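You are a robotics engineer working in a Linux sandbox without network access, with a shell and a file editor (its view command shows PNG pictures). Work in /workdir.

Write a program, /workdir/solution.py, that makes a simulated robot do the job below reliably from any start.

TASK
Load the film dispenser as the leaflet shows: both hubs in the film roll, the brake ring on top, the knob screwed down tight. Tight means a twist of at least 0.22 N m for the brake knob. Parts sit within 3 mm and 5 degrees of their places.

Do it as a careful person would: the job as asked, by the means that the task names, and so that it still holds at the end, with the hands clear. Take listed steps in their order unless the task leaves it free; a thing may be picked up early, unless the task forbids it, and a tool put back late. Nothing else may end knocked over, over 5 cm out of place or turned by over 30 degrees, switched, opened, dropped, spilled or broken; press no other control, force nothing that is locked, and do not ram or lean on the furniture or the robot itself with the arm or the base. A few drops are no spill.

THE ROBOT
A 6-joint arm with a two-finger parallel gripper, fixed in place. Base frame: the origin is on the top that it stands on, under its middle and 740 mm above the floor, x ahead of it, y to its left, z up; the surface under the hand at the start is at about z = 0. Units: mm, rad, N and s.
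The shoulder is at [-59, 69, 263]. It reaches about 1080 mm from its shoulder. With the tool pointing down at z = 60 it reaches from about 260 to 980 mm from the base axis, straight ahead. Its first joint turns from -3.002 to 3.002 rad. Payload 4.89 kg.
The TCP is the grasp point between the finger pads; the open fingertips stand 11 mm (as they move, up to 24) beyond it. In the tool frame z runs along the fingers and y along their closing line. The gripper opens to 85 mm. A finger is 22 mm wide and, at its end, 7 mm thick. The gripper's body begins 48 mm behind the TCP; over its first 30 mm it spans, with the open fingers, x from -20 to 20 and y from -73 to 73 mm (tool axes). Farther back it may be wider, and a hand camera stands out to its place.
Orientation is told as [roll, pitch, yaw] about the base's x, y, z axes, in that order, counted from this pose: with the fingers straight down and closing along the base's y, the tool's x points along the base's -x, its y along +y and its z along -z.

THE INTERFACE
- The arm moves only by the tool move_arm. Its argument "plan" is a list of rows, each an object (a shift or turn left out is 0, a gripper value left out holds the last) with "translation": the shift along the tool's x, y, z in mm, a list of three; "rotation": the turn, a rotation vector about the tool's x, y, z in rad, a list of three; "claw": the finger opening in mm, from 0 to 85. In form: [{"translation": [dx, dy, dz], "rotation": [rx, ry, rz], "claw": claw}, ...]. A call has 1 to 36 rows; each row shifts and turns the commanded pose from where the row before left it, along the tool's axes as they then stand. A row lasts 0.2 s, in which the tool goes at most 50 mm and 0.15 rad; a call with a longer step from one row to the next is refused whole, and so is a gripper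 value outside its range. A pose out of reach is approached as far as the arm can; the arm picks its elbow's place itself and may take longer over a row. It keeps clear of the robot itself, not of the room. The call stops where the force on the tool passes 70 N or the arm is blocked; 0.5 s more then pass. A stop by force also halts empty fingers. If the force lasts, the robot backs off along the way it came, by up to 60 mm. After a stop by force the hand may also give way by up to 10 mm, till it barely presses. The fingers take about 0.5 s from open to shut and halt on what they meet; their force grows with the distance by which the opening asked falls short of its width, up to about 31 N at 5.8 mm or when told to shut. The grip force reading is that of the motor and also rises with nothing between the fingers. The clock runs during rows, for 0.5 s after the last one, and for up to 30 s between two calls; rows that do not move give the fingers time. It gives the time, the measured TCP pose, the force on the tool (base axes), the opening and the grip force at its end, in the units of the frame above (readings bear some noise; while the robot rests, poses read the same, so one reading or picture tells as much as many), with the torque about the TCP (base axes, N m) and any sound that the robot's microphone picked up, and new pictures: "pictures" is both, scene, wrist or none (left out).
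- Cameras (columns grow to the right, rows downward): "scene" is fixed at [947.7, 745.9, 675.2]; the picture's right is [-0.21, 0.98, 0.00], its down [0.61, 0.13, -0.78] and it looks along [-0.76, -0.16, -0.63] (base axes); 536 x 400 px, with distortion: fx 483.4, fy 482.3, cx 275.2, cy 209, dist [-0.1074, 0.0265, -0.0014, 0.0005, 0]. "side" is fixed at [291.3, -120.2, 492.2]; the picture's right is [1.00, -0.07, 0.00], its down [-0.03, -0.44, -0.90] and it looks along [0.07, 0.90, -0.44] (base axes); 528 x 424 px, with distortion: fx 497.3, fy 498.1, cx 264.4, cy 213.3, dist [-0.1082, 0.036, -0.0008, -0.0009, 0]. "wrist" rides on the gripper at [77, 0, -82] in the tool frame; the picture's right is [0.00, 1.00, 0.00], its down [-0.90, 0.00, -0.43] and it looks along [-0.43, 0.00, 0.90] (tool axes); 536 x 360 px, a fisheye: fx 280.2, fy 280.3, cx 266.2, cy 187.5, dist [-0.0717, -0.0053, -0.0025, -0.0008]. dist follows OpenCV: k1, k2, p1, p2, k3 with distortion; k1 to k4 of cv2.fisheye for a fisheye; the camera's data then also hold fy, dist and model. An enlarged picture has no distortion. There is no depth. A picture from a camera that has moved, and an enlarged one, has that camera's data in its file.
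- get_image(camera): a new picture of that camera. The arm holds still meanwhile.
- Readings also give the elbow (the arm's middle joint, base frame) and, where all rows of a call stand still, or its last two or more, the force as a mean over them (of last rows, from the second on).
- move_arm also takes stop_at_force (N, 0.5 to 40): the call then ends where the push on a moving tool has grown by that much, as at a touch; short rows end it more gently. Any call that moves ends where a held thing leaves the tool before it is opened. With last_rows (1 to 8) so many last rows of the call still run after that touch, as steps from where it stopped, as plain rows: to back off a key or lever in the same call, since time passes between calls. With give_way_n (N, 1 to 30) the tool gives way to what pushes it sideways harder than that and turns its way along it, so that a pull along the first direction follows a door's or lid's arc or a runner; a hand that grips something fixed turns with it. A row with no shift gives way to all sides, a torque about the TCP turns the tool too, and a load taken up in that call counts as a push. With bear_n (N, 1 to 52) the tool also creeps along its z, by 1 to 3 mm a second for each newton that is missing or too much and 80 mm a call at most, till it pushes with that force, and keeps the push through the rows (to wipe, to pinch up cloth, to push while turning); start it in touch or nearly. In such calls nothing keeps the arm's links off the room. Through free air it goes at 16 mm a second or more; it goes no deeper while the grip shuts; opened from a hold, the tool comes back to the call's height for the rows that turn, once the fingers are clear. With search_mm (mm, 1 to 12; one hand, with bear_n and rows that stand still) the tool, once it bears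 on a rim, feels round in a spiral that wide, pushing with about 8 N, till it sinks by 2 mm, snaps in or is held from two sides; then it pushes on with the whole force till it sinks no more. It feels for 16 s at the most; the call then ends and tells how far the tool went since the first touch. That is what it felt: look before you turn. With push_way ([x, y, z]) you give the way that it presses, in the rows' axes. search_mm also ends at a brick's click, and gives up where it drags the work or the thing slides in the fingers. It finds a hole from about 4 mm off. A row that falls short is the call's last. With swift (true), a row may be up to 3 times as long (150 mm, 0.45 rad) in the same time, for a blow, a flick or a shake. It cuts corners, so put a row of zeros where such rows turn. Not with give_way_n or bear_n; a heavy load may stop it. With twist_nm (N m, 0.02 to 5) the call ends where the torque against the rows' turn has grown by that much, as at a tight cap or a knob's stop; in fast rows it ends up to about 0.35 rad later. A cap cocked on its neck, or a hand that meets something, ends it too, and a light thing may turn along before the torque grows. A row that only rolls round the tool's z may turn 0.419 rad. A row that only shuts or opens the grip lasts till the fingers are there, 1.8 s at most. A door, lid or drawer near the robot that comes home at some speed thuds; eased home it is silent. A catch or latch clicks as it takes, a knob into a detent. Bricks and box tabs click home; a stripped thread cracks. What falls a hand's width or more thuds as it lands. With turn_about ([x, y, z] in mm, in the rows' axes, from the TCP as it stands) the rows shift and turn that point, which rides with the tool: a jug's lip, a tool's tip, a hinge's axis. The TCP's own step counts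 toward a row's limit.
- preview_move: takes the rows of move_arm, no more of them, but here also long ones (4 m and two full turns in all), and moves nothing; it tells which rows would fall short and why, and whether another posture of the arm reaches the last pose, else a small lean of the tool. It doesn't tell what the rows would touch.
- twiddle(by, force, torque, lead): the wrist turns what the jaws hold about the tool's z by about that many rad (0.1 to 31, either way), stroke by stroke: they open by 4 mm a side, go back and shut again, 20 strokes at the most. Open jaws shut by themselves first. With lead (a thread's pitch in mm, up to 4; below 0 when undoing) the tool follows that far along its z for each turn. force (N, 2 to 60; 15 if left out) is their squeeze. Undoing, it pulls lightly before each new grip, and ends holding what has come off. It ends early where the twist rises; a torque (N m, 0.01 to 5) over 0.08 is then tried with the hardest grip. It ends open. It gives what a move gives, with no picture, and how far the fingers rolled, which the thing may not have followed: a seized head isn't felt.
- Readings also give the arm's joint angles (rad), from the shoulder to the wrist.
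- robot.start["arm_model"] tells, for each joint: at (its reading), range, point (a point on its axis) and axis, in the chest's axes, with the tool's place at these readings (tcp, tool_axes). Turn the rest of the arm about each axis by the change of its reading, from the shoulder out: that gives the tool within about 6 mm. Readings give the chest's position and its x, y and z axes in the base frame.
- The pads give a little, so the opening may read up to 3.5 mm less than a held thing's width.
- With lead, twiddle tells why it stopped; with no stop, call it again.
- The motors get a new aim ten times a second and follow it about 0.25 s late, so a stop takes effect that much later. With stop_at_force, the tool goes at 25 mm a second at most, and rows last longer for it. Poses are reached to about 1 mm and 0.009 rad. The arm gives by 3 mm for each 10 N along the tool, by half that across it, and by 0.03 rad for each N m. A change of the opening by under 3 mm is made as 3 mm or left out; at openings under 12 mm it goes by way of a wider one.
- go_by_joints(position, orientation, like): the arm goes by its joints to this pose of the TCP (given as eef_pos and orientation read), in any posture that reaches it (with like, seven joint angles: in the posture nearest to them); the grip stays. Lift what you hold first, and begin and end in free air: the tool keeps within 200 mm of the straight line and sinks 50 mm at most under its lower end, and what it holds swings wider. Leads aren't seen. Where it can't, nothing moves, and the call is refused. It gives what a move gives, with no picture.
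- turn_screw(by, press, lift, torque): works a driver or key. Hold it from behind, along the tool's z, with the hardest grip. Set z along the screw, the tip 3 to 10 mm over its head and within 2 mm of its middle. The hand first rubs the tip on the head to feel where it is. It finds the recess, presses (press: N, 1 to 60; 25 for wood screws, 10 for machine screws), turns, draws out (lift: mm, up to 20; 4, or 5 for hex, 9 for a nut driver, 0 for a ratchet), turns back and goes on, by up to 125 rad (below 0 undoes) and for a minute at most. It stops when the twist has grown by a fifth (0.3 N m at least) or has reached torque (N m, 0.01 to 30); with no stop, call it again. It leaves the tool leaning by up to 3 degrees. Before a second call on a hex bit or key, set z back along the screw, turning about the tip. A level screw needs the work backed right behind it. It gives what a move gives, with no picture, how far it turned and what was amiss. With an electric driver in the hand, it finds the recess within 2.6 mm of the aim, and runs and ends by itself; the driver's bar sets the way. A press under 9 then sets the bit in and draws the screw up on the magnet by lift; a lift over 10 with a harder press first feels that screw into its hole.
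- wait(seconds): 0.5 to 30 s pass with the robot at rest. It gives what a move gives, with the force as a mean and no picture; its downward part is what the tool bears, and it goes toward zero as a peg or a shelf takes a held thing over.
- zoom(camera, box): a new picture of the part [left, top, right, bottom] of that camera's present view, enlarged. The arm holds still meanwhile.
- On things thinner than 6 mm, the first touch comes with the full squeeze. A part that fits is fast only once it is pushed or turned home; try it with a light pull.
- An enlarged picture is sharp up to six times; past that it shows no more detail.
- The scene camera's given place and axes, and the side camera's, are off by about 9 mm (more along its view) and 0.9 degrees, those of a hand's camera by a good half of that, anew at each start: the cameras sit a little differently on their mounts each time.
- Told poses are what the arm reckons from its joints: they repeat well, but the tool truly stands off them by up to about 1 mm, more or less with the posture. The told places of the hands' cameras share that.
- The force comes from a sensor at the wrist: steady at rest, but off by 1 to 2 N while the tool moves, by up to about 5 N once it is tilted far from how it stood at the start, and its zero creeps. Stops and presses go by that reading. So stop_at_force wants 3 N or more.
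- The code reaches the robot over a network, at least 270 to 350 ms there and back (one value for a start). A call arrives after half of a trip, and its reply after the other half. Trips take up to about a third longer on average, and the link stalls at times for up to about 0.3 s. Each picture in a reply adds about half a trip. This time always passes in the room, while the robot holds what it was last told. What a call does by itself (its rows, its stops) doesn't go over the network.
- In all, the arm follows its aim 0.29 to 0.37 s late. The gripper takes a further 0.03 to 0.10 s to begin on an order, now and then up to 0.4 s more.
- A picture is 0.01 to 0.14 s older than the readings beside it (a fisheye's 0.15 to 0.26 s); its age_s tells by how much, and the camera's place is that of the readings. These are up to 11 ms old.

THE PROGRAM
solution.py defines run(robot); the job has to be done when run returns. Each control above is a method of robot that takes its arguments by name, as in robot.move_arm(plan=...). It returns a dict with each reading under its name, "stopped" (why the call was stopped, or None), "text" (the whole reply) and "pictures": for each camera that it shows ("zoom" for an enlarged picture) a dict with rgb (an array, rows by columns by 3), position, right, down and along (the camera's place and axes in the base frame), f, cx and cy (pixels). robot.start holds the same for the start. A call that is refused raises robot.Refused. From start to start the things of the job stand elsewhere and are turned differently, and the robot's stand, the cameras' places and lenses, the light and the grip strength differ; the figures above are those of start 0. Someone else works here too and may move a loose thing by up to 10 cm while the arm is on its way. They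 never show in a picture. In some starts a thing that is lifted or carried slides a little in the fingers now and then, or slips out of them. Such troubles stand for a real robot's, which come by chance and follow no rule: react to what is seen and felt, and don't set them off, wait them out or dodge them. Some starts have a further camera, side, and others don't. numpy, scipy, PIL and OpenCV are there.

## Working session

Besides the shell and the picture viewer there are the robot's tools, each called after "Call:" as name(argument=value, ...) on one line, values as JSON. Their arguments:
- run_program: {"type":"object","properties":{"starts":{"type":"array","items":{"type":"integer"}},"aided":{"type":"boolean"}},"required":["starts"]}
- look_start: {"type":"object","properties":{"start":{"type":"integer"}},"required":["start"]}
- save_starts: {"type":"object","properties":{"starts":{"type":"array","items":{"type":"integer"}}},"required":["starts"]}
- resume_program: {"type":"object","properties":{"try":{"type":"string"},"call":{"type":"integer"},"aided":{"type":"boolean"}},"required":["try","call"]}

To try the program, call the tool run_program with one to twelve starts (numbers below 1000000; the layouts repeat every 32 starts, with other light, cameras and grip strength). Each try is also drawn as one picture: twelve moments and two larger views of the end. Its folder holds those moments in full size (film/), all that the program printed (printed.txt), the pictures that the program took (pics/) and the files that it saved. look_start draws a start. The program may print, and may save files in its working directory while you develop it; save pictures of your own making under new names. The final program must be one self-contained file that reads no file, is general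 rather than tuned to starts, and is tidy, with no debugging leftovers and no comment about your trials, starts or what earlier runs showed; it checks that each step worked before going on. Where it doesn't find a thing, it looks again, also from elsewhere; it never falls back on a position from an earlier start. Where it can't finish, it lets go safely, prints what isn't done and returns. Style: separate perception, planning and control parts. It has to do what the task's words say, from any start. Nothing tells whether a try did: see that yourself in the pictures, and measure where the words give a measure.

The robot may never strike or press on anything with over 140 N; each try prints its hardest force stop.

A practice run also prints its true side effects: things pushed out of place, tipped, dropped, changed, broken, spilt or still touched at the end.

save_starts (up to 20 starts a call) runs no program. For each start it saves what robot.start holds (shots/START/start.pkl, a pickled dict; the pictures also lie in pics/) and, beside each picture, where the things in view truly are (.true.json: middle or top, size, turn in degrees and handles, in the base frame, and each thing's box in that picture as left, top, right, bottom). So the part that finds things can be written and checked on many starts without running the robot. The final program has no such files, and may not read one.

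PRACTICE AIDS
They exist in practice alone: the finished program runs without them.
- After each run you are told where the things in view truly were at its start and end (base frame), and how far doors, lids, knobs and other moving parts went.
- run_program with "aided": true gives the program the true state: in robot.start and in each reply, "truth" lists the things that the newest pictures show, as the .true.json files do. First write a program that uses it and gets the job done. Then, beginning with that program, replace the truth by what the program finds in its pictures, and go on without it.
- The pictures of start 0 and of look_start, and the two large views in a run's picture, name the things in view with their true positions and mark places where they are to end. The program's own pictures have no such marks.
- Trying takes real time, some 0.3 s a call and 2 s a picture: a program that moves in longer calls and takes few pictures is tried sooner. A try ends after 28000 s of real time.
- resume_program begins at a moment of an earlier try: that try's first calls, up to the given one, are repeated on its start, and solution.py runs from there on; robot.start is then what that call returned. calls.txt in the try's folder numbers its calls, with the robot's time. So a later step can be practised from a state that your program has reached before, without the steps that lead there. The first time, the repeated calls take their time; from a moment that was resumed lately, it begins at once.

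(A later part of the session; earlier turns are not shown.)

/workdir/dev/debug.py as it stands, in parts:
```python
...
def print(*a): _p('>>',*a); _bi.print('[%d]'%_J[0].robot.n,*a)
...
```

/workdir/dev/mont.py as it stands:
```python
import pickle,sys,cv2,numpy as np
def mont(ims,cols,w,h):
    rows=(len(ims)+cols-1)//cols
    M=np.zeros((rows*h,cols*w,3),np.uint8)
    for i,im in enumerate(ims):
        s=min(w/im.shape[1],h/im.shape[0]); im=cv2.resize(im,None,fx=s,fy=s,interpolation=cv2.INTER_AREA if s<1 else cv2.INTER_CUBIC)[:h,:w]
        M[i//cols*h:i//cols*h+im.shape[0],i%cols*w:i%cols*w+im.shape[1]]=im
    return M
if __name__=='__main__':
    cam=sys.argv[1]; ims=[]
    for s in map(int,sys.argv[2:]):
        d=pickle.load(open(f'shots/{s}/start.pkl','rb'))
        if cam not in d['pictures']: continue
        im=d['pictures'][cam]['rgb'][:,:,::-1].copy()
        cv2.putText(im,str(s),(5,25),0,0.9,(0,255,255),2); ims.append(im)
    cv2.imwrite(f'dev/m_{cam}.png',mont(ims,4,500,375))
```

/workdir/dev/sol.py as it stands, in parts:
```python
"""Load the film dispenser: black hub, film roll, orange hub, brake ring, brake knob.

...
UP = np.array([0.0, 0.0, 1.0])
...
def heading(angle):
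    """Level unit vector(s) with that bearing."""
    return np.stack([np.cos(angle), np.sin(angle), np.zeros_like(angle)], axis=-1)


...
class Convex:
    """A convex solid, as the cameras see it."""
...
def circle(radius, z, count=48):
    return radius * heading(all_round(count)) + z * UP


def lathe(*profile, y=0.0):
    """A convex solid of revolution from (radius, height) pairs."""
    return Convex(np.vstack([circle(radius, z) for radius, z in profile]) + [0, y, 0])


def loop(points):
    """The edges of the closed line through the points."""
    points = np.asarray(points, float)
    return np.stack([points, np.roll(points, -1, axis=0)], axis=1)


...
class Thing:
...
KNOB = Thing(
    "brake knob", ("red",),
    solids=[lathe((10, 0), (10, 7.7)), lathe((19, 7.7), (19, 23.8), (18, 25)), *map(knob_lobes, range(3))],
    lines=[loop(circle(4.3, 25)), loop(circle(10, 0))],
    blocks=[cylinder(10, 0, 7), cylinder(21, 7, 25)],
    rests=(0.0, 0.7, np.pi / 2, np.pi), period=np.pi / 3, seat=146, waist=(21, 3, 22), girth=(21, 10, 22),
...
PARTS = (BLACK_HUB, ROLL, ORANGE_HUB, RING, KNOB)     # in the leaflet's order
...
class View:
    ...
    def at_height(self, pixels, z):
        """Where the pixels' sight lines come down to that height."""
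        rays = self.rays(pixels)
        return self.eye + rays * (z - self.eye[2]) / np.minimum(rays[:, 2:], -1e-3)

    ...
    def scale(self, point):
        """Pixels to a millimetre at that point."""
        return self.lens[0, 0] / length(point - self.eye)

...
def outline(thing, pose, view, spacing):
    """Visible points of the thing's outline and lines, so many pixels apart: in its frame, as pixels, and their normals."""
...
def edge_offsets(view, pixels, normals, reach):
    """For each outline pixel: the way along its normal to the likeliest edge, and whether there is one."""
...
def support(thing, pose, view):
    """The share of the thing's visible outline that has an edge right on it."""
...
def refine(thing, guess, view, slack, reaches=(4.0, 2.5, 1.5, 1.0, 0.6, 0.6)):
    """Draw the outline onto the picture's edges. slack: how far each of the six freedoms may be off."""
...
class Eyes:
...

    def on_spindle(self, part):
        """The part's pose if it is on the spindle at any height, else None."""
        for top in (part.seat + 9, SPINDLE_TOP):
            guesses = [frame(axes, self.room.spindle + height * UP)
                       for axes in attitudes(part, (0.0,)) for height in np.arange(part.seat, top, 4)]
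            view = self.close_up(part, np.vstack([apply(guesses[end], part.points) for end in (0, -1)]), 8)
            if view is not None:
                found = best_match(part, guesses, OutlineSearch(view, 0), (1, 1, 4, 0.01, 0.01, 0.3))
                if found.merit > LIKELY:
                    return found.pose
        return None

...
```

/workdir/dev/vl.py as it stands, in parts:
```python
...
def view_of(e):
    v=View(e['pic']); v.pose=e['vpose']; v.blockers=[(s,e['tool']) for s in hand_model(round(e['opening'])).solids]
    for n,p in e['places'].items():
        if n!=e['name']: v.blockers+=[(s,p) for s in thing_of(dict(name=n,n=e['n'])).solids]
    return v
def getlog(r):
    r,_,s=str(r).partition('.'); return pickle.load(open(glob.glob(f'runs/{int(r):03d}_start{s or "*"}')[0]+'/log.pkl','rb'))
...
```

View /workdir/dev/a.png

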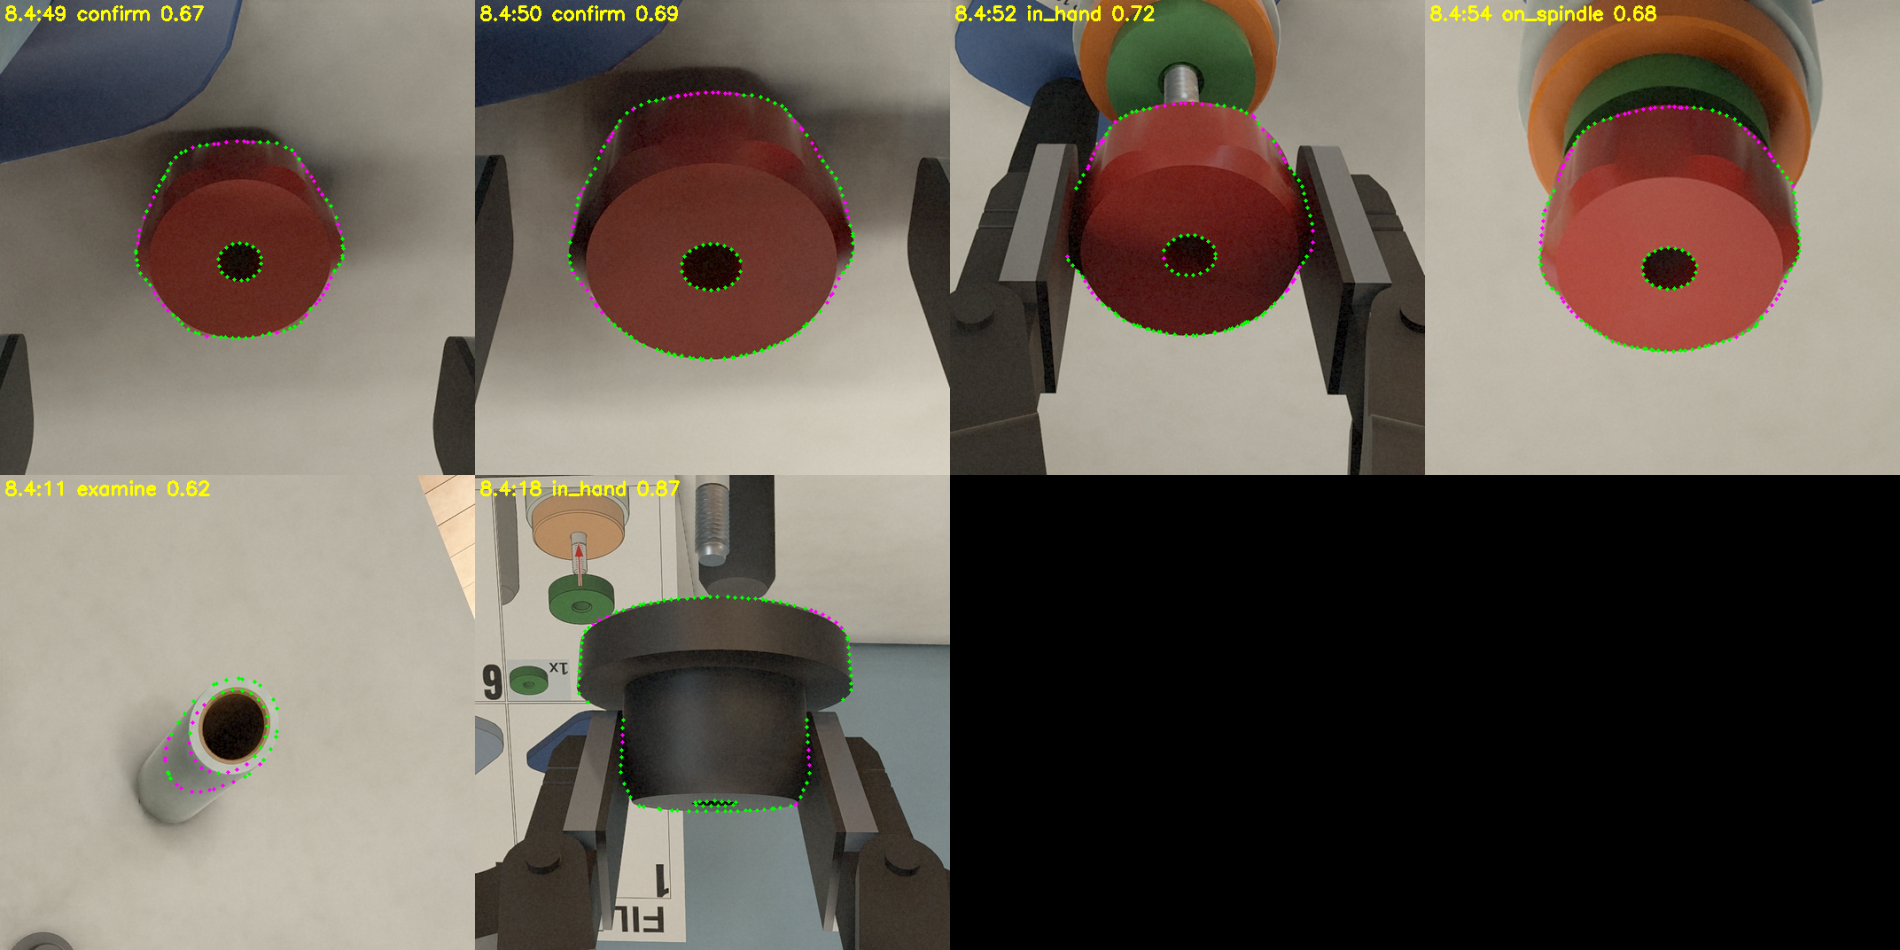

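```bash
cd /workdir; cat > dev/t.py <<'E'
from vl import *
ims=[]
for r,i in(('8.4',54),('8.4',50)):
    e=getlog(r)[i]; v=view_of(e); print(v.rgb.shape,v.scale(e['pose'][:3,3]))
    im=(255*(v.rgb/255.)**.5).astype(np.uint8)[:,:,::-1]; h,w=im.shape[:2]
    ims.append(im[int(.15*h):int(.8*h),int(.17*w):int(.83*w)])
cv2.imwrite('dev/a.png',mont(ims,2,700,700))
e=getlog('8.4')[11]; print(e['guess'][:3,3],e['truth']['stretch film roll'])
v=view_of(e); print(v.at_height([v.shape/2],50))
E
python dev/t.py
```

```text
(536, 536, 3) 6.559133980886075
(536, 536, 3) 6.526423617653111
[517.94706194 656.54993784   8.62747612] {'name': 'stretch film roll', 'centre': [492.0, 667.0, 50.0], 'size': [56.0, 56.0, 100.0], 'yaw': -17.0, 'tilt': 0, 'foot_top_z': [0.0, 100.0]}
[[526.6718226 651.3722791  50.       ]]
```

View /workdir/dev/a.png

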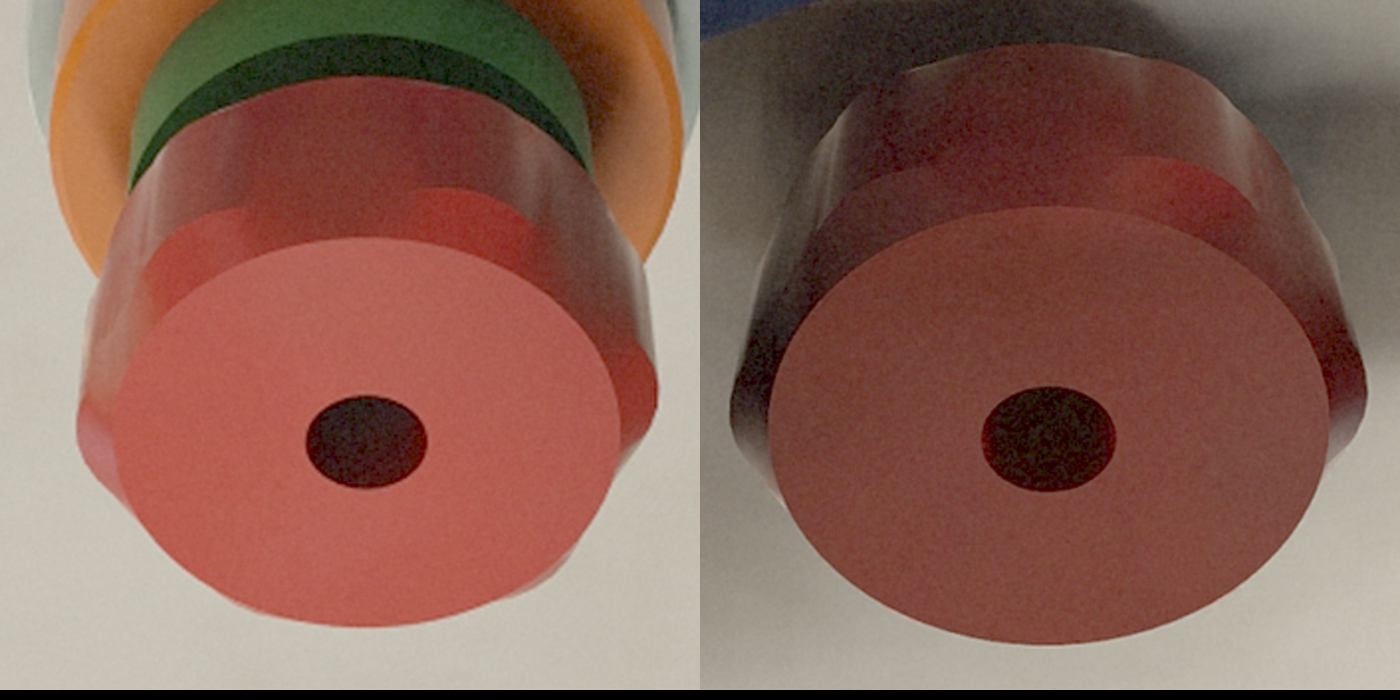

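```bash
cd /workdir; cat > dev/t.py <<'E'
from vl import *
import sol
E=[e for r in('8.4','8.6','8.10') for e in getlog(r) if e['name']=='brake knob' and e['merit']>.6 and e.get('kind') in('confirm','on_spindle','in_hand')]
V=[view_of(e) for e in E]; print(len(E))
def mk(p):
    rv,rl,a1,a2,r2,z0,z1,z2,rt,rb,rh=p
    def lobes(pair):
        angles = pair * np.pi / 3 + np.add.outer([0, np.pi], [-a2, -a1, 0, a1, a2]).ravel()
        radii = np.tile([r2, rl-.25, rl, rl-.25, r2], 2)[:, None]
        return Convex(np.vstack([heading(angles) * np.minimum(radii, most) + z * UP for most, z in ((rb, z0), (30, z1), (30, z2), (rt, 25))]))
    k=Thing('brake knob',('red',),[lathe((10,0),(10,z0)),lathe((min(rb,rv),z0),(rv,z1),(rv,z2),(rt,25)),*map(lobes,range(3))],[loop(circle(rh,25)),loop(circle(rt,25)),loop(circle(10,0))],KNOB.blocks)
    sol.PARTS=PARTS+(k,); return k
p=np.array([18.6,21,.11,.33,19.5,7.7,9.8,22,18,19,4.3]); st=np.array([.3,.2,.03,.04,.3,.4,.5,.4,.2,.4,.1])
P=[e['pose'] for e in E]
def score(k,P):
    s=[]
    for v,q in zip(V,P):
        _,px,n=outline(k,q,v,5); o,f=edge_offsets(v,px,n,4.); s.append(np.mean(f*np.exp(-(o/1.8)**2)))
    return np.mean(s)
for it in range(7):
    k=mk(p); P=[refine(k,q,v,(3,3,1,.02,.02,.3),(1.,.6,.6)) for q,v in zip(P,V)]; b=score(k,P)
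    for i in range(len(p)):
        for sg in(1,-1):
            while True:
                q=p.copy(); q[i]+=sg*st[i]*(1 if it<4 else .5); c=score(mk(q),P)
                if c>b: b,p=c,q
                else: break
    print(it,round(b,3),p.round(2),flush=True)
print([round(support(mk(p),q,v),2) for q,v in zip(P,V)]); print([(q-e['pose'])[:3,3].round(1).tolist() for q,e in zip(P,E)])
E
time python dev/t.py
```

```text
14
0 0.845 [18.3  21.    0.11  0.37 19.2   6.9   9.8  22.   18.   19.    4.3 ]
1 0.868 [19.2  21.    0.11  0.41 19.2   6.9   9.8  22.   18.   19.    4.3 ]
2 0.869 [18.9  21.    0.11  0.41 19.2   6.9   9.8  22.   18.   19.    4.3 ]
3 0.873 [18.9  21.    0.11  0.41 19.2   6.9   9.8  22.   18.   19.    4.3 ]
4 0.873 [18.9  21.    0.11  0.41 19.05  6.9   9.8  22.   18.   19.    4.3 ]
5 0.873 [18.9  21.    0.11  0.41 19.05  6.9   9.8  21.8  18.   19.    4.3 ]
6 0.874 [18.9  21.    0.11  0.41 19.05  6.9   9.8  21.8  18.   19.    4.3 ]
[0.89, 0.9, 0.9, 0.93, 0.88, 0.88, 0.93, 0.91, 0.89, 0.93, 0.88, 0.93, 0.87, 0.91]
[[-0.3, 0.3, 0.8], [-0.2, 0.2, 0.3], [0.1, -0.0, 0.1], [-0.1, -0.2, 0.3], [-0.1, 0.3, 0.6], [-0.1, 0.1, 0.4], [-0.2, 0.3, 0.6], [-0.1, 0.2, 0.2], [-0.3, -0.1, 0.3], [0.1, 0.2, 0.4], [-0.4, 0.1, 0.7], [-0.1, 0.0, 0.1], [-0.4, 0.2, -0.4], [-0.2, -0.1, 0.4]]
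real	0m19.762s
user	0m20.158s
sys	0m0.220s
```

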